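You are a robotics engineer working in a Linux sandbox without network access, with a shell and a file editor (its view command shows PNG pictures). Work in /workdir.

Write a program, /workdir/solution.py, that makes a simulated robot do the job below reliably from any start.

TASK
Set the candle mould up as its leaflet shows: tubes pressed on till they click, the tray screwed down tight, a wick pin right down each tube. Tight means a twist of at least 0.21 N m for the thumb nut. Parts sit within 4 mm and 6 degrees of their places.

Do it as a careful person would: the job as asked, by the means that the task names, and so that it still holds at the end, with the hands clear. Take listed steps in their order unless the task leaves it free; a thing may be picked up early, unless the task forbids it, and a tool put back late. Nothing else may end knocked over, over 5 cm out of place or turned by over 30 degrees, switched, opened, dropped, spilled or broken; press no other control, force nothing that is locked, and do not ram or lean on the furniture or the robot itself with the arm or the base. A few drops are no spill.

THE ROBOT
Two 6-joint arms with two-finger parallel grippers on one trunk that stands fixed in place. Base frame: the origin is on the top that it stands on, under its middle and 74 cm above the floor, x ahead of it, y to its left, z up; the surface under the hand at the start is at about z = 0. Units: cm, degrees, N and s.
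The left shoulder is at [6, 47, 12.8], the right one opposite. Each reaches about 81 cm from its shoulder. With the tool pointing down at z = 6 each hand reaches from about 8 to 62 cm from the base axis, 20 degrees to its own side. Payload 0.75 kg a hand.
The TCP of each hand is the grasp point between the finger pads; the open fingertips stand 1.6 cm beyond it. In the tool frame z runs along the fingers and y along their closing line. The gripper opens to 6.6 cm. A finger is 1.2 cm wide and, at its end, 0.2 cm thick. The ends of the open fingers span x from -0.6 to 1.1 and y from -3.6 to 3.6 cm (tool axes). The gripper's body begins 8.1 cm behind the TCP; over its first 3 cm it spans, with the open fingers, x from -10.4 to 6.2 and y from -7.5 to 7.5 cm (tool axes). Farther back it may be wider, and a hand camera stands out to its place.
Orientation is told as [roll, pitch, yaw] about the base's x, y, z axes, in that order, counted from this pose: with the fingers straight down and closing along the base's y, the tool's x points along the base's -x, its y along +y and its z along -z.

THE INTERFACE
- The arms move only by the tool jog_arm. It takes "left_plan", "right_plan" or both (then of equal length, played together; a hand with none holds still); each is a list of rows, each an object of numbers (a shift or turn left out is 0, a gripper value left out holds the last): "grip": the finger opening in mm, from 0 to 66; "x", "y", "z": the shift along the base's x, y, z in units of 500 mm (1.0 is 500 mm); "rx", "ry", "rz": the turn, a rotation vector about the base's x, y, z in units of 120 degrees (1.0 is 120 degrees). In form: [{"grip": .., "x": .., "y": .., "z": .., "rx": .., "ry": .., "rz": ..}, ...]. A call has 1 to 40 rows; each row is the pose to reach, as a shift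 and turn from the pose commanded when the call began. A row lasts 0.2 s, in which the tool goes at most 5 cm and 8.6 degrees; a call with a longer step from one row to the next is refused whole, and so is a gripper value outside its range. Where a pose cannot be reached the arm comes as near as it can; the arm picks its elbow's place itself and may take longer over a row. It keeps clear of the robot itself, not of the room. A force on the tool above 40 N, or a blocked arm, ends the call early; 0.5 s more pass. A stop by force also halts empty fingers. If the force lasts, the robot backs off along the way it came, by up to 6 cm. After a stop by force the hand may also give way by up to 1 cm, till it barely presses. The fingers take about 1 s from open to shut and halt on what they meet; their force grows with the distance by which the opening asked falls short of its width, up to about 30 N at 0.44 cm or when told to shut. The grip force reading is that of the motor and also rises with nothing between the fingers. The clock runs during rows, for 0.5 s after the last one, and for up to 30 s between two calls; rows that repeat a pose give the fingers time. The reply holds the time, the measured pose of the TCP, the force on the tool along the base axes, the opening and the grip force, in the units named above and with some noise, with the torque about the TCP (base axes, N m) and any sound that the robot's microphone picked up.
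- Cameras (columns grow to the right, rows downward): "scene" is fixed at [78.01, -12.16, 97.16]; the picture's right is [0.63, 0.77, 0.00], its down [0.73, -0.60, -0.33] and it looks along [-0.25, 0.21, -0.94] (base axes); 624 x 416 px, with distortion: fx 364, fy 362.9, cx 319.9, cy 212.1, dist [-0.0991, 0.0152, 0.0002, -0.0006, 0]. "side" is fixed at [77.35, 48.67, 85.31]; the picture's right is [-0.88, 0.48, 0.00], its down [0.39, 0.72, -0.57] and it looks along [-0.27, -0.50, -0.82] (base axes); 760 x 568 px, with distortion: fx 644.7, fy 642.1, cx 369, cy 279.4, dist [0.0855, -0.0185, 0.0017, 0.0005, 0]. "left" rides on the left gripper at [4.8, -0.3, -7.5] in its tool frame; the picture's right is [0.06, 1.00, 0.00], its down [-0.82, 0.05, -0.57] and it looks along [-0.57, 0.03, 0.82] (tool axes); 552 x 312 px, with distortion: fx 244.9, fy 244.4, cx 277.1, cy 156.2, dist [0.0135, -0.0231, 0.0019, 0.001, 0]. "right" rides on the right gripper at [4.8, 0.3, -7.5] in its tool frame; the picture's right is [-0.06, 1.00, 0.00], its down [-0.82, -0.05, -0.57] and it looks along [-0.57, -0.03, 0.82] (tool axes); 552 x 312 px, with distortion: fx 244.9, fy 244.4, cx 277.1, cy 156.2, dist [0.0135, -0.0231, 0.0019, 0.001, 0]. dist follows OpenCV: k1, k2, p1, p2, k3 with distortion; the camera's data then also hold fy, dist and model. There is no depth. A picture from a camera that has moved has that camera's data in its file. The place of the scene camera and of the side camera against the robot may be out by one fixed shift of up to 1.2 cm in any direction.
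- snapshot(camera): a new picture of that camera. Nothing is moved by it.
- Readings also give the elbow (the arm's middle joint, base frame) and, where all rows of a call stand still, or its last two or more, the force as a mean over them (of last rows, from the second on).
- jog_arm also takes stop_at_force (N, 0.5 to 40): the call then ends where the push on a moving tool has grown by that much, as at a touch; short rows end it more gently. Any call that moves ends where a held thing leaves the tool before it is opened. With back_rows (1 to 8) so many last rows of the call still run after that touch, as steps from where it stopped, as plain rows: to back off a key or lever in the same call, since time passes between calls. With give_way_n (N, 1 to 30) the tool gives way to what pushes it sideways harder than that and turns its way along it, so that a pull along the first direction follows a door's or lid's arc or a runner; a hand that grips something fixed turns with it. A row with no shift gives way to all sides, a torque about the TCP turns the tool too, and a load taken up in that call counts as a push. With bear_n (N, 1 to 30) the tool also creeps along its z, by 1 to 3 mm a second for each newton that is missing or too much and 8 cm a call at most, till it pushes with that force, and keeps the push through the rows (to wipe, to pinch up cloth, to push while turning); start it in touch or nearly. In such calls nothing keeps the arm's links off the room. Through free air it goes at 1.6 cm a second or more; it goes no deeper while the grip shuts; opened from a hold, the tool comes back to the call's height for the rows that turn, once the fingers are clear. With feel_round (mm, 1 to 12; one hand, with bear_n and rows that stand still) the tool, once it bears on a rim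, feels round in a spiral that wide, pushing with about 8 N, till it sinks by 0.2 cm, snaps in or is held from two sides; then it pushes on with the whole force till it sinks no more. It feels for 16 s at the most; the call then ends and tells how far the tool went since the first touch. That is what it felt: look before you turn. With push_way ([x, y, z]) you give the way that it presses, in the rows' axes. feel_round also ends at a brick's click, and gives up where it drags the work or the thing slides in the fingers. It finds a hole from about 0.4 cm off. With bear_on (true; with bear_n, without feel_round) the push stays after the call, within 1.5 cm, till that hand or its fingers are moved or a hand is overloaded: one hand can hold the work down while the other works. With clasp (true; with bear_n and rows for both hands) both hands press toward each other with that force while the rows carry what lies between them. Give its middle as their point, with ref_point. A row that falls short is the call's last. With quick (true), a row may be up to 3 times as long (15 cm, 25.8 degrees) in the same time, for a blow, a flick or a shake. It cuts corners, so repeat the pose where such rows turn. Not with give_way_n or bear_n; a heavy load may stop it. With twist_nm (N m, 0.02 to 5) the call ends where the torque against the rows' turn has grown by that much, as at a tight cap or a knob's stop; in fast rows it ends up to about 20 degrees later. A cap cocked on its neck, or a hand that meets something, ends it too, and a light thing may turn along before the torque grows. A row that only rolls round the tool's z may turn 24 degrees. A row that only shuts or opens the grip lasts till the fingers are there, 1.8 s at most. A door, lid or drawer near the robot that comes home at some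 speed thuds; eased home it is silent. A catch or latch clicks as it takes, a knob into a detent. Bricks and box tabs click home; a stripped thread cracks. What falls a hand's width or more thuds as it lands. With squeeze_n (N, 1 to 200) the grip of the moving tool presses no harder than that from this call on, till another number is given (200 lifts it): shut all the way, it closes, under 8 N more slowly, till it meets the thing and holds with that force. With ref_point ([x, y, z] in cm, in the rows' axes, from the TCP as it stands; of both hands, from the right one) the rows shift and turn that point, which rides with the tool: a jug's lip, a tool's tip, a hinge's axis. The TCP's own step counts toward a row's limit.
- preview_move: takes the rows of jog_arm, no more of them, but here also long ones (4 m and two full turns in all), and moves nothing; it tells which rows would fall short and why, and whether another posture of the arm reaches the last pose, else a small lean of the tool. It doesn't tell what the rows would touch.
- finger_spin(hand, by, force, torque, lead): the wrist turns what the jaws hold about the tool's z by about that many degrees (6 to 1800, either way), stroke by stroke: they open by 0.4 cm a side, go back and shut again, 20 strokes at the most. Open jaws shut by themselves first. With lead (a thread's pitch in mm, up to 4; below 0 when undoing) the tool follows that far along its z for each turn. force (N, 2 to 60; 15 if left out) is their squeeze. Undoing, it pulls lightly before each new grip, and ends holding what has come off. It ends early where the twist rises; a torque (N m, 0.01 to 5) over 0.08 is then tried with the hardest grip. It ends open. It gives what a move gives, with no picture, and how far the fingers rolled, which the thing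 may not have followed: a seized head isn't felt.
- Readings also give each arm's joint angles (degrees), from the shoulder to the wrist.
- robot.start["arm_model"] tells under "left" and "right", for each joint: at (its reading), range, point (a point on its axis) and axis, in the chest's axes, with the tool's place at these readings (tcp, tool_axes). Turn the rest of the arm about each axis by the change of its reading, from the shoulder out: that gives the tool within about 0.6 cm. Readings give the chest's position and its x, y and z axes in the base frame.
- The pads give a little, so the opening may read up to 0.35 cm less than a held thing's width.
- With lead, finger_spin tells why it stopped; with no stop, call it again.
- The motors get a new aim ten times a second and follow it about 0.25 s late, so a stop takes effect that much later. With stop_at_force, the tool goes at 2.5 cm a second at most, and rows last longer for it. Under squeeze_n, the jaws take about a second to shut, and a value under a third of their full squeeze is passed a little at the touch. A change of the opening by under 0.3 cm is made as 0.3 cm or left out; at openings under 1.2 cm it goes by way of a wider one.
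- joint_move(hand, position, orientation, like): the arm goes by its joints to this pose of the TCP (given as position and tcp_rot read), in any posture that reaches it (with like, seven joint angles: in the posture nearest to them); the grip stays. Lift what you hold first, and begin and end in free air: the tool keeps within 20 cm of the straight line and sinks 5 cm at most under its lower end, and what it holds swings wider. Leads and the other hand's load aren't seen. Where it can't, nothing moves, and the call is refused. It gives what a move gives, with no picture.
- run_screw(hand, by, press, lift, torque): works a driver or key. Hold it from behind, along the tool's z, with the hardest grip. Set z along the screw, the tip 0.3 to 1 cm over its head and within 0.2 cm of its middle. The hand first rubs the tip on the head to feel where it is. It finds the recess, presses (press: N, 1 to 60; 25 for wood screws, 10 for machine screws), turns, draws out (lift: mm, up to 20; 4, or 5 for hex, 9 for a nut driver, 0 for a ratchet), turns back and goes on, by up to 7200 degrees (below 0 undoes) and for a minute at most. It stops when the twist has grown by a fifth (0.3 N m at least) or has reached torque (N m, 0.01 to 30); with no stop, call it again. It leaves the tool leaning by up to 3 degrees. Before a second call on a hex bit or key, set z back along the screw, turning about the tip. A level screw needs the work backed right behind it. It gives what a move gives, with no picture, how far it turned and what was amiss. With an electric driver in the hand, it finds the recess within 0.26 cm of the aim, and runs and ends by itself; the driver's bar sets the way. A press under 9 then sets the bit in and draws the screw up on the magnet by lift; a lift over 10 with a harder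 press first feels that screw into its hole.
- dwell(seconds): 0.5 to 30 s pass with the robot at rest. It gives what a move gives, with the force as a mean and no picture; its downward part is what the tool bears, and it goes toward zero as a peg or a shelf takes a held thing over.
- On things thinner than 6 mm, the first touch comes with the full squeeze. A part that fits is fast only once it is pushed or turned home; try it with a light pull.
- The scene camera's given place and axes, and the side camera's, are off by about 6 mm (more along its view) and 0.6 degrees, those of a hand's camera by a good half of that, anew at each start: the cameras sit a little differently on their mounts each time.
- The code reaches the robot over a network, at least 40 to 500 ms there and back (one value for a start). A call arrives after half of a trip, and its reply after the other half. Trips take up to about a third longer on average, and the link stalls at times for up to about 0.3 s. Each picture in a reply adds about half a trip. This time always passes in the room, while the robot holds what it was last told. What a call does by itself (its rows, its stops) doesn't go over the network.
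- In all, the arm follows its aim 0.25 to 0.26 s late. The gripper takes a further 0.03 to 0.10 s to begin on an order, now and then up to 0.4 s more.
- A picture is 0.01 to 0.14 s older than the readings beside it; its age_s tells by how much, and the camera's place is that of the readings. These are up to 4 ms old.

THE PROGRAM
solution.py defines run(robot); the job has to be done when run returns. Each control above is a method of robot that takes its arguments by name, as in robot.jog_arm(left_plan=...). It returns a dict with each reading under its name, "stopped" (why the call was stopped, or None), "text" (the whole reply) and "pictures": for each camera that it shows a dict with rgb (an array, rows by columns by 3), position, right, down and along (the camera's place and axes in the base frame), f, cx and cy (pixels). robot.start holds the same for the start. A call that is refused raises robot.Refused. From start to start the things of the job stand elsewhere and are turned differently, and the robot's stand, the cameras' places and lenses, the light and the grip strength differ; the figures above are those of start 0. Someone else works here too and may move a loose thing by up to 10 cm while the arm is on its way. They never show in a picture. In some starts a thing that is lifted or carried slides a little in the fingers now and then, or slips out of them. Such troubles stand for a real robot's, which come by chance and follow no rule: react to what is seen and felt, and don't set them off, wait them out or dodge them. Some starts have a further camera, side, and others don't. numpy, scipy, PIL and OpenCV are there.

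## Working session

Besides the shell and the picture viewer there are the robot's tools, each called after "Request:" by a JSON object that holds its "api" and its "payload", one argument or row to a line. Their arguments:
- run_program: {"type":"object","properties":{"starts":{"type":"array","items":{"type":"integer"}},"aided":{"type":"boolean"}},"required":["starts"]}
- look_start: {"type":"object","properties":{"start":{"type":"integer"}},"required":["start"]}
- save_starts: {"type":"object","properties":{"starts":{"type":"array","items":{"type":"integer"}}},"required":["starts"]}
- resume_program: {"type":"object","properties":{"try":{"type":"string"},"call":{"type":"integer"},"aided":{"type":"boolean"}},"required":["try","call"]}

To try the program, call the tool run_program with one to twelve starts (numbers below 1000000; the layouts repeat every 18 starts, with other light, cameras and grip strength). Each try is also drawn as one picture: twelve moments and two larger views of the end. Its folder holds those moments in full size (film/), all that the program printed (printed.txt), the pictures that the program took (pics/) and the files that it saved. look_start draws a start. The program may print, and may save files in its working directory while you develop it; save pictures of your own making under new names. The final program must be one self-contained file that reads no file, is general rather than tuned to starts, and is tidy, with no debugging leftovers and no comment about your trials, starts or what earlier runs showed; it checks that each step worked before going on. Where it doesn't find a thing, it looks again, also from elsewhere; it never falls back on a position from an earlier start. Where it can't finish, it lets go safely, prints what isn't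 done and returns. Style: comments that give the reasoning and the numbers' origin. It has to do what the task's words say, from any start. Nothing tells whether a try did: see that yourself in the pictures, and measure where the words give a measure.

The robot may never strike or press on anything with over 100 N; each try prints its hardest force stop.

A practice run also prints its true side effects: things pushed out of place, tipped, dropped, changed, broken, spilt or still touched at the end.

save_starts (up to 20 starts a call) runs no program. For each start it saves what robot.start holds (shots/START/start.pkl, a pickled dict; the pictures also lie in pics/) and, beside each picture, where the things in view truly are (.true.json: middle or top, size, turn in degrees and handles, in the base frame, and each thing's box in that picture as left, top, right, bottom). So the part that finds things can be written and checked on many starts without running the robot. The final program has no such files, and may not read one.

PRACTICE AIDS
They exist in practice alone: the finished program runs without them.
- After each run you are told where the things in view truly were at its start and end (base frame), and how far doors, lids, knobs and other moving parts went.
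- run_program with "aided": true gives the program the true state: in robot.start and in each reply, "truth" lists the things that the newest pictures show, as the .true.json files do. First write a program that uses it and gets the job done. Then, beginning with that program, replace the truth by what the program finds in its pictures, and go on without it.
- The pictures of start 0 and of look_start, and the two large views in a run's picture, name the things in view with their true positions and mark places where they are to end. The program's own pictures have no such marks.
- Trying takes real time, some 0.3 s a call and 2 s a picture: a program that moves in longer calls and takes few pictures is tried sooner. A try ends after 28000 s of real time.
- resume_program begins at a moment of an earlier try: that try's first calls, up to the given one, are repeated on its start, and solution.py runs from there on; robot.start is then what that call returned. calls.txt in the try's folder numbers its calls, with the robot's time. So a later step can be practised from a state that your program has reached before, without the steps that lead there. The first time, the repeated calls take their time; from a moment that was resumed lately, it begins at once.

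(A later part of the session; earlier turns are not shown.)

```bash
cd /workdir; cat src/d_arm.py
```

```text
# ---------------------------------------------------------------------------------------------
# An arm has three sets of joint angles: where it is told to go (aim), what it reads (q), and
# where it truly is. Friction and sag part the first two, the filter's unknowns the last two.
# ---------------------------------------------------------------------------------------------
STICTION = np.array([0.13, 0.5, 0.42, 0.2, 0.25, 0.25])  # degrees that a joint stops short
BINDING = np.array([0.0, 0.07, 0.0, 0.0, 0.0, 0.0])  # and so much more for each N m of load
DROOP = np.array([0.0, 0.25, -0.08, 0.0, 0.0, 0.0])  # degrees that it sags in any posture
SOFTNESS = np.array([0.0, 0.135, 0.115, 0.5, 0.3, 0.0])  # and so much more for each N m
GIVE = np.array([0.6, 0.17, 0.14, 1.6, 0.75, 1.6])  # degrees that it yields to a N m of pressing
SCATTER = np.array([0.04, 0.2, 0.1, 0.09, 0.09, 0.09])  # degrees by which a short move errs
SLACK = np.array([0.1, 0.12, 0.15, 0.2, 0.22, 0.2])  # degrees of error that vary with posture


def read_pose(reply, side):
    roll, pitch, yaw = reply[side + "_tcp_rot"]
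    return pose(rot_z(yaw) @ rot_y(pitch) @ rot_x(roll) @ DOWN, reply[side + "_position"])


class Arm:
    def __init__(self, belief, side, start):
        self.belief, self.side = belief, side
        self.load, self.width = None, 0.0  # what it holds, and how wide that is between the pads
        self.origin = None  # where it took that from
        self.exit = None  # while it is among things, the way by which it can leave
        self.told, self._kin = (Kinematics(start["arm_model"][side], start["chest position"]) for _ in "ab")
        # The unknowns: where the shoulder is (cm), each joint's zero, and its slack (degrees).
        self.state = np.zeros(15)
        self.span = belief.enrol(self, np.r_[0.7, 0.7, 0.3, 0.6, 0.6, 0.6, 2, 2.2, 2.2, SLACK])
        self.q = self.told.joints(read_pose(start, side))
        self.aim = self.q.copy()
        self.short = np.zeros((2, 6))  # how much more lead each joint has needed lately, either way
        self._pose, self.sighted = None, False
        self.fingers = Thing(belief, "fingers", fingers_shape())
        self.fingers.put(self.pose, doubt(0.02, 0.1), self)
        self.read(start)

    def read(self, reply):
        """Take a new reading. Joints and pose are both rounded, to 0.1 degrees and 0.1 mm;
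        together they tell more. The farther the joints went, the more of their slack is new."""
        self.opening, self.squeeze = reply[self.side + "_opening"], reply[self.side + "_gripper_force"]
        self.force = np.array(reply[self.side + "_contact_force"])
        self.torque = np.array(reply[self.side + "_ft_torque"])
        q, m = np.array(reply[self.side + "_joint angles"])[REAL_JOINTS], read_pose(reply, self.side)
        rough, trust = self.told.forward(q), np.repeat((7, 1 / DEG), 3)
        rows = trust[:, None] * twists(pose(place=-m[:3, 3])) @ self.told.joint_twists(q) * DEG
        off = trust * np.r_[m[:3, 3] - rough[:3, 3], turn_vector(m[:3, :3] @ rough[:3, :3].T)]
        q = q + np.linalg.solve(rows.T @ rows + np.eye(6), rows.T @ off)
        keep = np.exp(-np.abs(q - self.q) / 25 - np.abs(q - self.q).max() / 100)
        slack, cov = slice(self.span.stop - 6, self.span.stop), self.belief.cov
        cov[slack] *= keep[:, None]
        cov[:, slack] *= keep
        cov[slack, slack] += np.diag((1 - keep ** 2) * SLACK ** 2)
        self.q, self.state = q, np.r_[self.state[:9], self.state[9:] * keep]

    @property
    def kin(self):
        self._kin.shoulder = self.told.shoulder + self.state[:3]
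        return self._kin

    @property
    def error(self):
        return self.state[3:9] + self.state[9:]

    @property
    def true(self):
        return self.q + self.error

    @property
    def pose(self):
        if self._pose is None or self._pose[0] is not self.q or self._pose[1] is not self.state:
            self._pose = self.q, self.state, self.kin.forward(self.true)
        return self._pose[2]

    def correct(self, delta):
        self.state = self.state + delta

    def since(self, state):
        return self.state - state

    def jacobian(self):
        j, joints = np.zeros((6, len(self.belief.cov))), self.kin.joint_twists(self.true) * DEG
        j[:, self.span] = np.hstack([np.eye(6, 3), joints, joints])
        return j

    def weight(self, q):
        """Gravity's torque on each joint in N m, with the links as three point masses (kg)."""
        tool, elbow, wrist, _ = self.told.links(q)
        masses = ((0.9, (self.told.shoulder + 2 * elbow) / 3, 2), (0.8, (elbow + 2 * wrist) / 3, 3),
                  (0.9, apply(tool, (0, 0, -12)), 6))
        columns, total = self.told.joint_twists(q), np.zeros(6)
        for mass, at, n in masses:
            total[:n] -= 0.098 * mass * (columns[2] + np.cross(columns[3:].T, at)[:, 2])[:n]
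        return total

    def stiction(self, q):
        return STICTION + BINDING * np.abs(self.weight(q))

    def lead(self, q, way):
        """The aim that brings the joints to rest at q when they come that way."""
        return q + way * self.stiction(q) - DROOP - SOFTNESS * self.weight(q)

    def leeway(self, true):
        return self.told.leeway(true - self.error)

    def reach(self, m, leeway=3):
        """The true joints for a pose of the tool, or None if it is out of reach."""
        q = self.kin.joints(m)
        return q if q is not None and self.leeway(q) >= leeway else None

    def strain(self, q):
        """What a posture costs. With the elbow nearly straight, the robot reads forces that
        aren't there and stops."""
        return max(0, (55 - q[2]) / 12) ** 2 + max(0, (20 - self.leeway(q)) / 8) ** 2

    def parts(self, opening=None, load=True):
        """The hand and what it holds, as balls in the tool's frame."""
        balls = hand_balls(self.opening if opening is None else opening)
        return np.vstack([balls, carried(self.load, self.load.state)]) if load and self.load else balls

    def balls(self, true, parts):
        tool, elbow, wrist, _ = self.kin.links(true)
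        t = np.linspace(0, 1, 7)[:-1, None]
        links = np.vstack([self.kin.shoulder + t[2:] * (elbow - self.kin.shoulder), elbow + t * (wrist - elbow)])
        return np.c_[np.vstack([links, apply(tool, parts[:, :3])]), np.r_[np.full(LINKS, 4.2), parts[:, 3]]]


LINKS = 10  # balls along the upper arm and forearm
TRUNK = 12.0  # the robot keeps its arms so far from its own axis


def carried(thing, grip):
    balls = thing.shape.balls()
    return np.c_[apply(grip, balls[:, :3]), balls[:, 3]]


def between(balls, others):
    return (cdist(balls[:, :3], others[:, :3]) - others[:, 3]).min(1) - balls[:, 3]


class Trouble(Exception):
    """A step didn't work as planned; the caller looks again and tries anew."""


class Rig:
    """The robot with its cameras, and the things on the table."""

    def __init__(self, robot):
        start = robot.start
        self.robot, self.belief, self.things = robot, Belief(), []
        self.random, self.clicks = np.random.default_rng(0), 0
        self.arms = {side: Arm(self.belief, side, start) for side in ("left", "right")}
        self.cameras, self.samples = {}, {}
        for name, picture in start["pictures"].items():  # the doubts are those that are told
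            if name in self.arms:
                mount = inverse(read_pose(start, name)) @ given_pose(picture)
                self.cameras[name] = Frame(self.belief, mount, doubt((0.25, 0.25, 0.4), 0.4), self.arms[name])
            else:
                self.cameras[name] = Frame(self.belief, given_pose(picture), doubt((0.8, 0.8, 1.2), 0.6))

    def add(self, name, shape, kind=None):
        self.things.append(Thing(self.belief, name, shape, kind))
        return self.things[-1]

    def other(self, arm):
        return self.arms["left" if arm.side == "right" else "right"]

    def call(self, name, **arguments):
        try:
            reply = getattr(self.robot, name)(**arguments)
        except self.robot.Refused as refusal:
            raise Trouble("the robot refused a move: %s" % refusal) from refusal
        for arm in self.arms.values():
            arm.read(reply)
        self.clicks += any(sound in str(reply.get("heard")) for sound in ("snap", "click"))
        return reply

    # -- looking --------------------------------------------------------------------------------

    def view(self, name, picture=None):
        picture = picture or self.robot.snapshot(camera=name)["pictures"][name]
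        own, view = self.arms.get(name), View(picture, self.cameras[name])
        if own and not own.sighted and own.opening > OPEN - 0.05:
            # The open fingers show how the camera sits on its hand, to 0.3 mm.
            own.sighted = (fit(self.belief, view, [own.fingers], least=0.7)[own.fingers] or 0) >= 0.7
        self.samples[name] = view if not own or own.opening > OPEN - 0.05 else self.samples[name]
        view.hiders = [(thing, inverse(thing.pose)) for thing in self.things if thing.found]
        for arm in self.arms.values():
            if arm is own:
                for corners in finger_outlines(arm.opening):
                    hull = cv2.convexHull(view.project(apply(arm.pose, corners)).astype(np.int32))
                    cv2.fillPoly(view.covered, [hull], 1)
                view.covered = cv2.dilate(view.covered, np.ones((9, 9), np.uint8))
            else:
                balls = arm.balls(arm.true, arm.parts(load=False))
                view.balls = np.vstack([view.balls, balls * (1, 1, 1, 1.3)])
        return view

    def vantages(self, arm, points, distances, slopes, avoid=None, dislike=lambda sight: 0):
        """Postures from which the arm's camera sees these points, the best one first. `avoid`
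        holds balls where the other arm is yet to go, `dislike` prices a line of sight."""
        mount, other, target = self.cameras[arm.side].state, self.other(arm), points.mean(0)
        options = []  # the picture is free between the fingers and, 17 degrees up, beyond their tips
        for far, slope, azimuth, roll, up in itertools.product(
                distances, slopes, range(0, 360, 20), range(0, 360, 45), (0, 17)):
            axes = leaning(azimuth, 90 - slope, roll)
            q = arm.reach(pose(axes @ rot_x(-up), target - far * axes[:, 2]) @ inverse(mount), 8)
            if q is not None:
                options.append((arm.strain(q) + far / 8 + dislike(axes[:, 2]) + norm(q - arm.true) / 300, q))
        probe, rated = copy.copy(self.samples[arm.side]), []
        probe.hiders = [(thing, inverse(thing.pose)) for thing in self.things if thing.found]
        probe.balls = other.balls(other.true, other.parts(load=False)) * (1, 1, 1, 1.3)
        for cost, q in sorted(options, key=lambda option: option[0]):
            if len(rated) >= 4 and cost > rated[3][0]:
                break
            balls = arm.balls(q, arm.parts(OPEN))
            if self.gaps(arm, balls).min() > 3 and (avoid is None or between(balls, avoid).min() > 4.5):
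                probe.pose = arm.kin.forward(q) @ mount
                rated.append((cost + 10 * (1 - probe.shows(points).mean()), q))
                rated.sort(key=lambda option: option[0])
        return [q for _, q in rated[:4]]

    # -- keeping clear --------------------------------------------------------------------------

    def gaps(self, arm, balls, but=(), alone=False, soft=()):
        """From each ball to the table, the trunk, the things and, unless `alone`, the other arm. The
        `soft` things roll or slide aside, and may be nudged by 0.7 cm."""
        flat = balls.reshape(-1, 4)
        gap = np.minimum(flat[:, 2], np.hypot(flat[:, 0], flat[:, 1]) - TRUNK) - flat[:, 3]
        for thing in self.things:
            if thing.found and thing not in but and thing is not arm.load:
                m = thing.pose
                near = np.linalg.norm(flat[:, :3] - apply(m, thing.middle), axis=1) - flat[:, 3] < thing.radius + 4
                if near.any():
                    off = thing.shape.distance(apply(inverse(m), flat[near, :3])) - flat[near, 3]
                    gap[near] = np.minimum(gap[near], np.maximum(off, 0.07 + off / 10) if thing in soft else off)
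        if not alone:
            other = self.other(arm)
            gap = np.minimum(gap, between(flat, other.balls(other.true, other.parts(load=False))) - 1.5)
        return gap.reshape(balls.shape[:-1])

    def clearance(self, arm, path, parts=None, **options):
        parts = arm.parts() if parts is None else parts
        return self.gaps(arm, np.array([arm.balls(q, parts) for q in path]), **options).min(1)

    def route(self, arm, goal, but=()):
        """Corners of a clear path in joint space. It keeps 3 cm off everything, which covers
        the joints' lag, except near its ends; it tries the direct way, then higher ones."""
        start = arm.true
        ends = self.clearance(arm, [start, goal], but=but)
        places = [arm.balls(q, arm.parts())[:, :3] for q in (start, goal)]

        def clear(a, b):
            path = np.linspace(a, b, int(np.abs((b - a) * (1, 1, 0.8, 0.4, 0.4, 0.3)).max() / 1.5) + 2)
            balls = np.array([arm.balls(q, arm.parts()) for q in path])
            off = [np.linalg.norm(balls[..., :3] - p, axis=2).max(1) for p in places]
            need = np.minimum(3, np.minimum(ends[0] + off[0] / 6, ends[1] + off[1] / 6) - 0.6)
            return (self.gaps(arm, balls, but).min(1) >= need).all()

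        def raised(q, by, wild):
            m = arm.kin.forward(q)
            back = unit((arm.kin.shoulder - m[:3, 3]) * (1, 1, 0))
            for pull in (0, 0.4, 0.8):
                above = arm.reach(shifted(m, by * (UP + pull * back)), 0)
                if above is not None:
                    break
            else:
                above = q - (0, by, 0, 0, 0, 0)
            above = above + wild * self.random.standard_normal(6) * (1, 1, 1, 2, 2, 2)
            return above if arm.leeway(above) >= 0 else q

        options = [(a, b, 0) for a in (0, 5, 12, 22) for b in (0, 5, 12, 22)]
        options.sort(key=sum)
        options += [(*self.random.uniform(3, 35, 2), wild) for wild in np.linspace(2, 25, 80)]
        for up, down, wild in options:
            corners = [start, raised(start, up, wild), raised(goal, down, wild), goal]
            if all(clear(corners[k], corners[k + 1]) for k in (1, 0, 2)):
                return corners
        raise Trouble("no clear way for the %s arm" % arm.side)

    # -- moving ---------------------------------------------------------------------------------

    def play(self, arm, aims, grip=None, **options):
        """Send aims as rows, cut finely enough for the limits on a row and on a call."""
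        rows, last = [], arm.aim
        for aim in aims:
            for n in itertools.count(int(np.abs(aim - last).max() / 7) + 1):
                steps = np.linspace(last, aim, n + 1)
                poses = [arm.told.forward(q) for q in steps]
                if (np.max([apart(a, b) for a, b in zip(poses, poses[1:])], 0) < (4, 8)).all():
                    break
            rows, last = rows + list(steps[1:]), aim
        while True:
            base, plan = arm.told.forward(arm.aim), []
            for aim in rows[:40]:
                m = arm.told.forward(aim)
                row = np.r_[(m[:3, 3] - base[:3, 3]) / 50, turn_vector(m[:3, :3] @ base[:3, :3].T) / DEG / 120]
                if plan and max(norm(row[:3]), norm(row[3:])) > 1:
                    break
                plan.append(dict(zip(("x", "y", "z", "rx", "ry", "rz"), row.tolist())))
                if grip is not None:
                    plan[-1]["grip"] = float(np.clip(10 * grip, 0, 66))
            reply = self.call("jog_arm", **{arm.side + "_plan": plan}, **options)
            arm.aim, rows = rows[len(plan) - 1], rows[len(plan):]
            if reply["stopped"] or "bear_n" in options:
                arm.aim = arm.q.copy()
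            for holder in self.arms.values():
                if holder.load and (holder.opening < holder.width - min(0.5, holder.width / 2)
                                    or holder is arm and "left the tool" in str(reply["stopped"])):
                    thing, holder.load = holder.load, None
                    thing.lose()
                    raise Trouble("the %s slipped out of the fingers" % thing.name)
            if reply["stopped"] or not rows:
                return reply

    def regain(self, arm):
        """Rows count from the robot's own aim, which is unknown after a stop and drifts by
        millimetres over many calls. A joint_move to where the arm is names it outright."""
        aim = arm.lead(arm.q, 0)
        m = arm.told.forward(aim)
        with contextlib.suppress(Trouble):
            self.call("joint_move", hand=arm.side, position=m[:3, 3].tolist(),
                      orientation=Rotation.from_matrix(m[:3, :3] @ DOWN).as_euler("xyz", True).tolist(),
                      like=np.insert(aim, 2, 0).tolist())
            arm.aim = aim

    def follow(self, arm, path, relax=True, **options):
        """Go along true joint angles, with the aim leading each joint by its friction. At the
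        end the lead is taken back, or the joints would creep on by a millimetre a second."""
        aims, last, way = [], arm.q, np.zeros(6)
        for true in path:
            q = true - arm.error
            way = np.where(np.abs(q - last) > 0.02, np.sign(q - last), way)
            if np.abs(q - last).max() > 8:
                aims.append(arm.lead(last + (q - last) / 50, way))
            aims.append(arm.lead(q, way))
            last = q
        return self.play(arm, aims + [aims[-1]] * 2 + [arm.lead(last, 0)] * relax, **options)

    def travel(self, arm, goal, but=(), grip=None):
        """Go to true joint angles through free air. Friction alone can stop a call, mostly with
        the elbow nearly straight; so a stop ends it only if it comes twice at the same place."""
        stops = []
        while True:
            corners = self.route(arm, goal, but)
            if self.clearance(arm, corners[:1], but=but)[0] > 1:
                self.regain(arm)
            path = [b for a, b in zip(corners, corners[1:]) if np.abs(b - a).max() > 0.01]
            if not path or not self.follow(arm, path, grip=grip)["stopped"]:
                return
            stops.append(arm.pose)
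            if len(stops) > 8 or any(apart(m, arm.pose)[0] < (3 if arm.q[2] > 55 else 0.7) for m in stops[:-1]):
                raise Trouble("the %s arm was stopped on its way" % arm.side)

    def glide(self, arm, goal, step=1.5, **options):
        """Go straight to a true pose, by `step` cm a row. With the elbow nearly straight,
        friction alone can stop it; then it tries again."""
        for _ in range(3):
            far, angle = apart(arm.pose, goal)
            n = int(max(far, angle / 4) / step) + 1
            path = [arm.reach(blend(arm.pose, goal, (k + 1) / n), -2) for k in range(n)]
            if any(q is None for q in path):
                raise Trouble("out of the %s arm's reach" % arm.side)
            if not self.follow(arm, path, **options)["stopped"]:
                return
            if arm.q[2] > 40:
                break
        raise Trouble("the %s hand met something" % arm.side)

    def settle(self, arm, goal, within, at=None, weights=(1, 1, 1, 3, 3, 3), tries=5):
        """Close in on a true pose by the readings. The miss is taken at the point `at`, with
        weights on its shifts and turns (cm a radian). Every joint that moves adds its own
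        scatter, so only those are moved that gain more than that. Tells the miss that is left."""
        weigh = np.diag(weights) @ twists(pose(place=-(goal[:3, 3] if at is None else at)))
        for left in range(tries, -1, -1):
            target = arm.reach(goal, -2)
            if target is None:
                raise Trouble("out of the %s arm's reach" % arm.side)
            columns = weigh @ arm.kin.joint_twists(arm.true) * DEG
            miss = columns @ (target - arm.true)
            if norm(miss) < within or not left:
                return norm(miss)
            best, noise = (norm(miss) ** 2, []), np.linalg.norm(columns, axis=0) * SCATTER
            for chosen in list(itertools.product((0, 1), repeat=6))[1:]:
                some = columns * chosen
                step = np.linalg.solve(some.T @ some + np.eye(6) * 0.02 ** 2, some.T @ miss)
                best = min(best, (norm(some @ step - miss) ** 2 + norm(noise * chosen) ** 2, list(step)))
            if not best[1]:
                return norm(miss)
            way, q = np.sign(best[1]), arm.q + best[1]
            aim = arm.lead(q, way) + way * arm.short[(way > 0) * 1, range(6)]
            if self.play(arm, [aim] * 3 + [arm.lead(q, 0)])["stopped"]:
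                raise Trouble("the %s hand met something" % arm.side)
            arm.short[(way > 0) * 1, range(6)] += 0.4 * (way * (q - arm.q)).clip(-0.4, 0.4)
            arm.short = arm.short.clip(-0.7 * STICTION, 0.7)

    def sink(self, arm, point, depth):
        """Lower a point by a short way, as straight as can be. Near the shoulder's own height, that
        joint does it alone, while friction holds the others exactly where they are."""
        way = (twists(pose(place=-point)) @ arm.kin.joint_twists(arm.true))[:3, 1] * DEG
        if norm(way[:2]) > 0.06 * abs(way[2]):
            return self.glide(arm, shifted(arm.pose, -depth * UP), step=0.4)
        steps = np.linspace(0, depth, int(abs(depth) / 0.3) + 2)[1:]
        if self.follow(arm, [arm.true - np.eye(6)[1] * d / way[2] for d in steps])["stopped"]:
            raise Trouble("the %s hand met something" % arm.side)

    def press(self, arm, point, pushes, travel):
        """Push straight down at a point of the tool with these forces in turn, till there is a
        click or it has sunk by `travel`. Left to itself, the soft wrist would give way sideways
        and tip the work over; so each joint is told its share, and what still strays is led back."""
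        goal, clicks, extra, stopped = arm.pose, self.clicks, np.zeros(6), False
        for push in [*pushes, 0]:
            sunk = apply(goal, point)[2] - apply(arm.pose, point)[2]
            push *= self.clicks == clicks and sunk < travel and not stopped
            q = arm.kin.joints(shifted(goal, -sunk * UP)) - arm.error
            share = -push / 100 * (twists(pose(place=-apply(arm.pose, point))) @ arm.kin.joint_twists(arm.true))[2]
            extra = (extra + 0.6 * (q - arm.q)) * (push > 0)
            stopped = self.play(arm, [arm.lead(q, (share / 2).clip(-1, 1)) + GIVE * share + extra] * 4)["stopped"]
            if not push:
                return

    def grip(self, arm, opening):
        return self.play(arm, [arm.aim], grip=opening)
```

```bash
cd /workdir; cat src/e_find.py src/f_bench.py src/g_plan.py
```

```text
# ---------------------------------------------------------------------------------------------
# Finding things: every way of lying is tried at every place, in all pictures at once; the best
# guesses are then fitted, and one is believed only if the pictures have most of its edges.
# ---------------------------------------------------------------------------------------------
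TABLE = (14, 78, -64, 64)  # x and y from, to: what the two arms can reach in front of them


def ground(rig, thing, places, margin=0.0):
    """The height of what a thing would rest on at these places; NaN under the leaflet."""
    height = np.zeros(len(places))
    for under in rig.things:
        if under.found and under is not thing and under.shape.boxes and not isinstance(under.parent, Arm):
            x, y, z = apply(inverse(under.pose), places).T
            corner = under.shape.boxes[0][1]
            if under.name == "leaflet":  # its flap reaches 20 cm back
                height[(np.abs(x) < corner[0] + 1) & (0 < y) & (np.hypot(y, z) < 21)] = np.nan
            elif not thing.shape.boxes:
                over = (np.abs(x) < corner[0] - margin) & (np.abs(y) < corner[1] - margin)
                height = np.maximum(height, over * (under.place[2] + corner[2]))
    return height


def rest(rig, thing):
    """A loose thing touches the ground somewhere, which tells its distance better than its size."""
    points = apply(thing.pose, thing.shape.points)
    gaps = points[:, 2] - ground(rig, thing, points * (1, 1, 0), 0.3)
    gaps = np.where(gaps > -0.5, gaps, points[:, 2])  # beside a board, not in it
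    if gaps.min() < 0.5 and not thing.shape.boxes and not thing.parent:
        rig.belief.learn(thing.shifts(points[gaps.argmin()])[2:], [-gaps.min()], [0.06])


def sweep(rig, views, thing, poses, region, step):
    """Scores and poses of the best places. Over a tile a thing's outline keeps its looks."""
    side, paint, guesses = 12 if len(views) > 1 else 20, thing.shape.paint, []
    tile = grid(np.arange(0, side, step), np.arange(0, side, step), [0])
    for x, y in itertools.product(*(np.arange(a, b - 1, side) + side / 2 for a, b in (region[:2], region[2:]))):
        offsets = tile - tile.mean(0)
        offsets[:, 2] = ground(rig, thing, offsets + (x, y, 0))
        offsets = offsets[np.isfinite(offsets[:, 2])]
        scores = np.zeros((len(poses), len(offsets)))
        for view in views:
            middle = apply(poses[0], thing.middle) + (x, y, 0)
            depth, at = (middle - view.eye) @ view.pose[:3, 2], view.project(middle + offsets)
            if depth < 8 or not ((at > -20) & (at < view.size + 20)).all(1).any():
                continue
            moves = (at - view.project(middle)).astype(np.float32)[:, None]
            blur = min((1.2, 2.5, 5), key=lambda b: abs(b - 0.7 * step * view.focal[0] / depth))
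            for score, m in zip(scores, poses):
                trace = Trace(view, thing, shifted(m, (x, y, 0)))
                if trace.weight > 3:
                    pick = np.searchsorted(np.cumsum(trace.weights), (np.arange(48) + 0.5) / 48 * trace.weight)
                    score += view.nearness(paint, blur, view.way(trace.normals[pick]),
                                           trace.uv[pick].astype(np.float32) + moves).mean(1)
                    for sign, spots in zip((0.8, -0.8), trace.spots()):
                        at = view.project(spots[::len(spots) // 24 + 1]).astype(np.float32) + moves
                        score += sign * view.painted(paint, at).sum(1) / max(1, at.shape[1])
        for k in np.argsort(-scores, axis=None)[:100]:
            which, where = divmod(k, len(offsets))
            guesses.append((scores[which, where], shifted(poses[which], offsets[where] + (x, y, 0))))
    kept = []
    for score, m in sorted(guesses, key=lambda g: -g[0])[:600]:  # of near guesses, two unlike ones
        close = [other for _, other in kept if norm(other[:3, 3] - m[:3, 3]) < 0.7 * thing.radius + 0.8]
        if len(close) < 2 and all(apart(m, other) > (1.2, 0) or apart(m, other)[1] > 20 for other in close):
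            kept.append((score, m))
    return [m for score, m in kept if score > 0.3 * kept[0][0]]


def backing(views, thing):
    """How well the views bear a thing out where it is thought to be, 0 to 1."""
    traces = [t for view in views for t in gather(view, [thing])[0]]
    weights = np.sqrt([t.weight for t in traces])
    return weights @ [t.support() * (0.4 + 0.6 * t.colour()) for t in traces] / (weights.sum() + 1)


def overlap(a, b):
    """How deep thing a lies in thing b. A tube may stand round a peg."""
    points = np.vstack([a.shape.spots, a.middle])
    return -b.shape.distance(apply(inverse(b.pose) @ a.pose, points)).min()


def ways_of_lying(thing):
    """Groups of poses over the origin, the doubt about such a guess, and the search's step."""
    def round_about(yaws, tilt=0, x=0.0, z=0.0):
        return [pose(rot_z(yaw)) @ pose(rot_y(tilt), (x, 0, z)) for yaw in yaws]

    if thing.name == "leaflet":  # it leans back, toward the robot
        return ([[m @ pose(rot_x(-LEAFLET_LEAN)) for m in round_about(range(54, 127, 3))]],
                doubt((5, 5, 0.01), (1.5, 0.01, 3)), 0.8)
    if thing.name == "tube":  # on its side or on end
        return ([round_about(range(0, 180, 6), 90, z=TUBE_RADIUS[thing.kind]), round_about([0], z=TUBE_LENGTH / 2)],
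                doubt((5, 5, 0.2), (3, 3, 5)), 0.5)
    if thing.name == "nut":  # flat; leaning on a board's edge, or on its rim
        return ([round_about([0], z=NUT_HEIGHT / 2),
                 [m for tilt, z in ((22, 1.1), (45, 1.5), (90, 1.5)) for m in round_about(range(0, 360, 30), tilt, z=z)]],
                doubt((5, 5, 0.3), 8), 0.4)
    if thing.name == "pin":  # on its tip and its head, or still in its block
        return ([round_about(range(0, 360, 4), 87, -PIN_LENGTH / 2, 0.15), round_about([0])],
                doubt((5, 5, 0.2), (3, 3, 4)), 0.4)
    yaws = range(0, 360 if thing.name == "pin board" else 180, 6 if "board" in thing.name else 4)
    if thing.name == "foot" and thing.pose[:3, 3].any():  # its seats keep their ends
        yaws = np.arange(-88, 90, 4) + heading(thing.pose[:, 0])
    return [round_about(yaws)], doubt((5, 5, 0.005), (0.01, 0.01, 3)), 0.6


def find(rig, views, wanted, region, least):
    """Look for these things, which are of one name, and put down those that show."""
    for view in views:
        view.hiders = [(thing, None) for thing in rig.things if thing.found and not thing.parent in wanted]
        gather(view, [])
    views = sorted(views, key=lambda view: view.eye[2] / view.focal[0])
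    bare, saved, tried = [view.leftovers() for view in views], rig.belief.save(), []

    def try_at(thing, m):
        thing.put(m, ways_of_lying(thing)[1])
        for view in views:
            fit(rig.belief, view, [thing], least=0.35, within=0.4)
        rest(rig, thing)

    for thing in {thing.kind: thing for thing in wanted}.values():
        groups, _, step = ways_of_lying(thing)
        for poses in groups:
            for m in sweep(rig, bare, thing, poses, region, step)[:3 + (len(wanted) if len(poses) > 1 else 0)]:
                try_at(thing, m)
                tried.append((backing(views, thing), thing.kind, thing.pose))
                rig.belief.restore(saved)
                thing.found = False
    # A slim tube's outline fits the bright part of a stout one, but not the other way round.
    for support, kind, m in sorted(tried, key=lambda t: -t[0] * (1.2 if t[1] == "stout" else 1)):
        for thing in [t for t in wanted if t.kind == kind and not t.found and support > least][:1]:
            thing.put(m, ways_of_lying(thing)[1])
            thing.found = not any(max(overlap(thing, other), overlap(other, thing)) > 0.5 for other in rig.things
                                  if other.found and thing not in (other, other.parent))
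            if thing.found:
                try_at(thing, m)
    return tried


# ---------------------------------------------------------------------------------------------
# Keeping track of the things of the job.
# ---------------------------------------------------------------------------------------------
PARKED = np.array([-10.0, -25, 90, 0, 80, 0])  # joints: folded back, out of all cameras' way


def square(middle, half):
    return middle[0] - half, middle[0] + half, middle[1] - half, middle[1] + half


class Bench(Rig):
    def __init__(self, robot):
        super().__init__(robot)
        self.leaflet, self.foot, self.tray = (self.add(*part) for part in (
            ("leaflet", leaflet_shape()), ("foot", foot_shape()), ("tray", tray_shape())))
        self.tube_board = self.add("tube board", tube_board_shape())
        self.pin_board = self.add("pin board", pin_board_shape())
        # One more than there are of each kind, so that a mistaken one doesn't crowd out a true one.
        self.tubes = [self.add("tube", tube_shape(kind), kind) for kind in ("slim", "stout") * 3]
        self.nuts = [self.add("nut", nut_shape()) for _ in range(3)]
        self.pins = [self.add("pin", pin_shape()) for _ in range(4)]
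        self.fixed = [name for name in self.cameras if name not in self.arms]
        self.surveyed = False

    def landmarks(self):
        """Large things that rest on the table; the arms are corrected by them."""
        return [thing for thing in (self.foot, self.tray, self.tube_board, self.pin_board)
                if thing.found and thing.parent not in self.arms.values()]

    def jolt(self, by):
        """The mould stands loose, and a touch may have shifted it by so many cm."""
        self.foot.loosen(doubt((by, by, 0), (0, 0, 5 * by)))

    def look(self, name, *things, least=0.3):
        """Take a picture; fit the landmarks to it, and then these things one by one."""
        view = self.view(name)
        view.verdict = fit(self.belief, view, [t for t in self.landmarks() if t not in things])
        for thing in things:
            view.verdict.update(fit(self.belief, view, [thing], least))
        return view

    def review(self, name):
        """Look, and seek anew the landmarks that aren't where they were."""
        view = self.look(name)
        for thing, support in view.verdict.items():
            if support is not None and support < 0.3 and not thing.parent and Trace(view, thing).weight > 30:
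                self.seek_nearby(thing, [view])
        return view

    def seek_nearby(self, thing, views):
        """Someone may have moved it by 10 cm. If it doesn't show, it is left where it was."""
        saved, thing.found = self.belief.save(), False
        views = views + [self.look(name) for name in self.fixed if views[0].camera is not self.cameras[name]]
        find(self, views, [thing], square(thing.place, 12), 0.4)
        if thing.found:
            return True
        self.belief.restore(saved)
        thing.found = True
        return False

    def park(self, *arms):
        for arm in arms or self.arms.values():
            if np.abs(arm.true - PARKED).max() > 5:
                self.travel(arm, PARKED, grip=None if arm.load else OPEN)

    def go(self, arm, goal, **options):
        """Travel, with the other arm parked first if it is in the way."""
        other = self.other(arm)
        if goal is None:
            raise Trouble("out of the %s arm's reach" % arm.side)
        try:
            if between(arm.balls(goal, arm.parts()), other.balls(other.true, other.parts())).min() > 6:
                return self.travel(arm, goal, **options)
        except Trouble:
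            pass
        self.park(other)
        self.travel(arm, goal, **options)

    def overlook(self, point, distances=(32, 38), slopes=(90, 75, 60, 45), arm=None):
        """Bring a hand camera over a point, and tell what it sees; None if neither gets there."""
        points = point + grid((-10, 0, 10), (-10, 0, 10), [0])
        for arm in [arm] if arm else sorted(self.arms.values(), key=lambda a: norm(a.kin.shoulder - point)):
            if not arm.load:
                for q in self.vantages(arm, points, distances, slopes, dislike=lambda sight: 3 + 3 * sight[2])[:2]:
                    try:
                        self.go(arm, q, grip=OPEN)
                        return self.review(arm.side)
                    except Trouble:
                        pass

    def hunt(self, pool, near, enough):
        """Look over the table, outward from `near`, for things of one name till `enough` gives a
        result. What was known of the loose ones in sight is dropped: they roll, or someone moves them."""
        wide = [self.review(name) for name in self.fixed]
        spots = [p for p in near * (1, 1, 0) + grid(np.arange(-4, 5) * 18, np.arange(-7, 8) * 18, [2])
                 if TABLE[0] < p[0] < TABLE[1] and TABLE[2] < p[1] < TABLE[3]]
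        stale = [thing for thing in pool if thing.found and not thing.parent]
        for spot in sorted(spots, key=lambda p: norm(p - near)):
            view = self.overlook(spot)
            if view:
                for thing in [thing for thing in stale if np.abs(thing.place - spot)[:2].max() < 15]:
                    thing.found = False
                    stale.remove(thing)
                find(self, [view] + wide, [thing for thing in pool if not thing.found], square(spot, 18), 0.33)
                result = enough()
                if result:
                    return result
        raise Trouble("no %s is to be seen where a hand can take it" % pool[0].name)

    def survey(self):
        """Find the large things from above before anything moves, then let each hand's camera
        see the foot from two sides, which shows how its joints read wrong."""
        start = [self.view(name, picture) for name, picture in self.robot.start["pictures"].items()]
        wide = [view for view in start if view.camera is self.cameras["scene"]]
        large = [self.leaflet, self.foot, self.tube_board, self.pin_board, self.tray]
        for second in (False, True):
            for thing in large:
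                if not thing.found:
                    find(self, wide, [thing], TABLE, 0.35)
            self.park()
            wide = [self.look(name) for name in self.fixed]
        for thing in large[1:]:
            if not thing.found:
                self.hunt([thing], self.foot.place if self.foot.found else np.array([45.0, 0, 0]), lambda: thing.found)
        for pin, hole in zip(self.pins, PIN_HOLES):
            pin.put(self.pin_board.pose @ pose(None, (*hole, BOARD_TOP)), doubt(0.05, 1), self.pin_board)
        for arm in self.arms.values():
            for distances, slopes in (((36,), (90, 75, 60)), ((24,), (50, 35))):
                self.overlook(self.foot.place + 2 * UP, distances, slopes, arm)
            self.park(arm)
        self.surveyed = True


# ---------------------------------------------------------------------------------------------
# Choosing how to take a thing: the grip has to suit both where it lies and where it is to go.
# ---------------------------------------------------------------------------------------------
PAD_MIDDLE = 0.3  # the pads' middle along the tool's x
HOVER = 7.0  # from this far off the hand takes a last look
SPINS = [pose(rot_z(a)) for a in range(0, 360, 15)]
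FLIP = pose(rot_x(180))
# How far a thing is lifted off its place, and from how far over its goal it is lowered.
RISES = {"tube": (6, 4), "tray": (4, 6.5), "nut": (4, 4), "pin": (10.5, 10.5)}
DETOUR = 6  # what it costs to set a thing down and take it anew

# `pose` is the tool in the held thing's frame; `tip` is how the thing tips as the pads close on it.
Grip = collections.namedtuple("Grip", "cost pose width tip", defaults=[np.eye(4)])
Stance = collections.namedtuple("Stance", "cost pose way")  # the tool there; its way to and fro
Plan = collections.namedtuple("Plan", "cost arm thing grip take give goal")


class Place:
    """Where a thing is to go: a pose in the frame of a base, or else on the table."""

    def __init__(self, base, at, kind=None):
        self.base, self.at, self.kind = base, at, kind
        self.thing, self.fast = None, False  # what is in it, and whether that is clicked or tight

    @property
    def pose(self):
        return self.base.pose @ self.at if self.base else self.at


def grip_at(point, tilt, roll, depth, azimuth=0):
    """The tool in a thing's frame, with this point of it between the pads, `depth` beyond the TCP."""
    return pose(leaning(azimuth, tilt, roll), point) @ pose(None, (-PAD_MIDDLE, 0, -depth))


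def low_grip(x, y, floor, tilt, roll, azimuth=0):
    """A grip whose fingertips stay 3 mm above the height `floor`, on which the thing rests."""
    return grip_at((x, y, floor + 0.3 + 0.7 * math.cos(tilt * DEG) + 0.55 * math.sin(tilt * DEG)),
                   tilt, roll, 0.9, azimuth)


def width(thing):
    return 2 * {"tube": TUBE_RADIUS.get(thing.kind), "nut": NUT_RADIUS, "pin": PIN_HEAD_RADIUS,
                "tray": TRAY_WIDTH / 2}[thing.name]


def grips(thing, poor):
    """The ways to hold it. A grip's tilt is the one that it will have on the mould."""
    leans, across = list(itertools.product((0, 10, 20, 30, 40, 50, 60, 70), (0, 180))), width(thing)
    if thing.name == "tube":  # pressing is the harder for the wrist, the more it is tilted
        places = [(z, 1.15) for z in (3.7, 2.5, 0.5, -1.5)] + [(3.7, 0.5)] if poor else [(2.5, 0.5), (0.5, 0.5)]
        return [Grip((tilt / 60) ** 2 + abs(2.5 - z) / 3 + (roll == 0) / 2, grip_at((0, 0, z), tilt, roll, depth), across)
                for tilt in range(25, 76 + 10 * poor, 10) for roll in (0, 180) for z, depth in places]
    if thing.name == "tray":  # across both walls, or by one; it is light enough to be held at an end
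        holds = [(x, y, 0) for x in ((6, 9) if poor else (0, 3, 7)) for y in (0, -2.62, 2.62)]
        holds += [(10, y, 90 * way) for y in ((-1.4, 1.4) if poor else (0,)) for way in (-1, 1)]
        square = [Grip((tilt / 50) ** 2 + (x / 4) ** 2 + (y != 0 or azimuth != 0) / 2,
                       low_grip(-x, y, TRAY_FLOOR, tilt + 5 * poor, roll, azimuth), TRAY_WALL if y or azimuth else across)
                  for tilt, roll in leans for x, y, azimuth in holds]
        # At the end of its reach the hand has to lean away from a side wall, and so tips the tray up.
        return square + [Grip((tilt / 50) ** 2 + (x / 4) ** 2 + tip / 5, low_grip(-x, y, 0.35, tilt, roll), TRAY_WALL,
                              pose(rot_x(-tip * np.sign(y)), (0, y, 0)) @ pose(None, (0, -y, 0)))
                         for tilt, roll in leans * poor for x in (7, 8.8) for y in (-2.62, 2.62) for tip in (12, 22)]
    if thing.name == "nut":
        return [Grip((tilt / 30) ** 2, low_grip(0, 0, -NUT_HEIGHT / 2, tilt, roll), across) for tilt, roll in leans]
    # The own camera sees a pin's tip past its head, and within the picture, only at some tilts.
    # A pin that lies has to be taken with the very fingertips, or they would meet the table.
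    holds = [(0.5, 1.3), (0.5, 1.45), (1.0, 1.35)] if poor else [(1.0, 0.9)]
    return [Grip((tilt / 60) ** 2 + 1.5 * (tilt in (20, 30) if roll else tilt > 10),
                 grip_at((0, 0, PIN_LENGTH - below), tilt, roll, depth), across)
            for tilt, roll in leans + [(80, 180)] * poor for below, depth in holds]


def likenesses(thing, m, flips=False):
    """The poses in which the thing looks just as it does in this one."""
    if thing.name == "tray":
        return [m, m @ SPINS[12]]
    if abs(m[2, 2]) < 0.99:  # let one of them have the hand straight above
        m = m @ pose(rot_z(heading(-m[2, :2])))
    return [m @ flip @ spin for flip in (np.eye(4), FLIP)[:1 + (flips and thing.name != "pin")] for spin in SPINS]


class Planner(Bench):
    def __init__(self, robot):
        super().__init__(robot)
        self.tried = []  # tool poses that the present step has been after; a third try is made otherwise

    def crowding(self, arm, poses, parts, but):
        """What it costs to be so near to things. The farther a part of the arm is from the
        fingertips, the more room it needs."""
        joints = [arm.reach(m, 0) for m in poses]
        if any(q is None for q in joints):
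            return np.inf
        balls = np.array([arm.balls(q, parts) for q in joints])
        need = 0.25 + 0.1 * np.linalg.norm(balls[0, :, :3] - poses[0][:3, 3], axis=1)
        soft = [thing for thing in self.tubes + self.nuts if thing.parent is None]
        gaps = self.gaps(arm, balls, but, alone=True, soft=soft)
        tight = (2 - gaps / need).clip(0) ** 2
        return np.inf if gaps.min() < 0 else tight.max() + 0.05 * tight.sum() / len(poses)

    def stance(self, arm, poses, opening, rise, bound=np.inf, but=()):
        """The cheapest of these tool poses from which the hand can also go up by `rise`."""
        options, parts, best = [], hand_balls(min(OPEN, opening)), Stance(bound, None, None)
        for m in poses:
            q = arm.reach(m) if m[2, 2] < 0.1 and abs(m[2, 1]) < 0.75 else None
            above = None if q is None else arm.reach(shifted(m, rise * UP))
            if above is not None:
                tries = sum((np.array(apart(m, other)) < (2, 22)).all() for other in self.tried)
                cost = max(arm.strain(q), arm.strain(above)) + 4 * m[2, 1] ** 2 + 4 * max(0, tries - 1)
                options.append((cost, m))
        for cost, m in sorted(options, key=lambda option: option[0]):
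            if cost < best.cost:
                cost += self.crowding(arm, [m], parts, but)
            for extra, way in enumerate((-m[:3, 2], unit(UP - m[:3, 2]), UP)):
                if cost + extra / 3 < best.cost:
                    path = [shifted(m, way * d) for d in (1.5, 3, 5, HOVER)]
                    total = cost + extra / 3 + self.crowding(arm, path, parts, but)
                    best = Stance(total, m, way) if total < best.cost else best
        return best

    def extend(self, plans, m, giving, bound=np.inf, every=False):
        """Add to each plan a stance for taking or giving its thing in pose m. Tells the plans that
        cost less than `bound`, the cheapest first; unless `every`, only that one counts."""
        longer, thing = [], plans[0].thing if plans else None
        poses = plans and likenesses(thing, m, flips=not giving)
        for plan in plans:
            if plan.cost < bound:
                tool = plan.grip.pose if giving else plan.grip.tip @ plan.grip.pose
                stance = self.stance(plan.arm, [m @ tool for m in poses], plan.grip.width + 1.6 - 0.6 * giving,
                                     RISES[thing.name][giving], bound - plan.cost, [thing] * (not np.allclose(m, thing.pose)))
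                if stance.pose is not None:
                    longer.append(plan._replace(cost=plan.cost + stance.cost, **{"give" if giving else "take": stance}))
                    bound = bound if every else longer[-1].cost
        return sorted(longer, key=lambda plan: plan.cost)

    def endings(self, blanks, goals):
        """The ways to give a thing at the goals. Those far from the thing's side of the table
        come first: a filled place is in the hand's way."""
        thing = blanks[0].thing
        shoulder = min((arm.kin.shoulder for arm in self.arms.values()), key=lambda s: norm(s - thing.place))
        order = sorted(goals, key=lambda goal: -norm(goal.pose[:3, 3] - shoulder))
        plans = [plan._replace(cost=plan.cost + 9 * skipped * (thing.name != "nut"), goal=goal)
                 for skipped, goal in enumerate(order) if goal.kind == thing.kind
                 for plan in self.extend(blanks, goal.pose, True, every=True)]
        plans.sort(key=lambda plan: plan.cost)
        # Once the mould is built up, its tray may be the only place that both hands reach.
        relays = [self.tray.pose @ pose(None, (x, 0, TRAY_FLOOR + NUT_HEIGHT / 2))
                  for x in np.arange(-5.4, 5.5, 1.8) if thing in self.nuts]
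        plans += [plan._replace(cost=plan.cost + DETOUR + onward.cost, goal=Place(None, spot))
                  for spot in relays for onward in self.extend(plans, spot, False)[:1]
                  for plan in self.extend(blanks, spot, True, every=True)]
        return sorted(plans, key=lambda plan: plan.cost)

    def bare_places(self, thing):
        """Places on bare wood, 4 cm clear of the table's edge and of all else but this thing."""
        places = grid(np.arange(26, 67, 5), np.arange(-50, 51, 5), [0])
        room = np.min([other.shape.distance(apply(inverse(other.pose), places + UP)) for other in self.things
                       if other.found and other is not thing], 0)
        view = self.samples["scene"]
        rings = view.project(places[:, None] + grid((-4, -2, 0, 2, 4), (-4, -2, 0, 2, 4), [0]))
        bare = (view.painted("wood", rings) > 0.4).mean(1) > 0.9
        return places[bare & (room > 4 + 4 * (thing.name == "pin")) & (ground(self, self.nuts[0], places) == 0)]

    def spots(self, thing):
        """Poses in which a small thing can be set down on the table."""
        m = {"tube": pose(None, TUBE_LENGTH / 2 * UP), "nut": pose(None, NUT_HEIGHT / 2 * UP),
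             "pin": pose(rot_y(90), (-PIN_LENGTH / 2, 0, 1.3))}.get(thing.name)  # the fingers need room under a pin
        return [] if m is None else [pose(rot_z(self.random.uniform(0, 360)), place) @ m
                                     for place in self.random.permutation(self.bare_places(thing))]

    def choose(self, pool, goals, poor=False):
        """The best plan for any loose thing of the pool, or None. Its goal is one of the given
        ones, or else a place on the table from which the thing is to be taken anew."""
        kinds = [goal.kind for goal in goals]
        blanks = {thing: [Plan(grip.cost, arm, thing, grip, None, None, None) for arm in self.arms.values()
                          for grip in grips(thing, False) + grips(thing, True) * poor]
                  for thing in pool if thing.found and thing.parent in (None, self.pin_board) and thing.kind in kinds}
        endings = {thing: self.endings(plans, goals) for thing, plans in blanks.items()}
        best = Plan(np.inf, *[None] * 6)
        for thing, plans in endings.items():
            best = (self.extend(plans, thing.pose, False, best.cost) or [best])[0]
        for thing, plans in endings.items():
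            spare = best.cost - DETOUR - (plans[0].cost if plans else np.inf)
            beginnings = self.extend(blanks[thing], thing.pose, False, spare, every=True) if spare > 0 else []
            for spot in self.spots(thing) if beginnings else ():
                for first in self.extend(beginnings, spot, True, best.cost - DETOUR - plans[0].cost)[:1]:
                    for second in self.extend(plans, spot, False, best.cost - DETOUR - first.cost)[:1]:
                        best = first._replace(cost=first.cost + second.cost + DETOUR, goal=Place(None, spot))
        if not poor and (not best.arm or max(best.take.cost, best.give.cost) > 6):
            return self.choose(pool, goals, True)
        return best if best.arm else None
```

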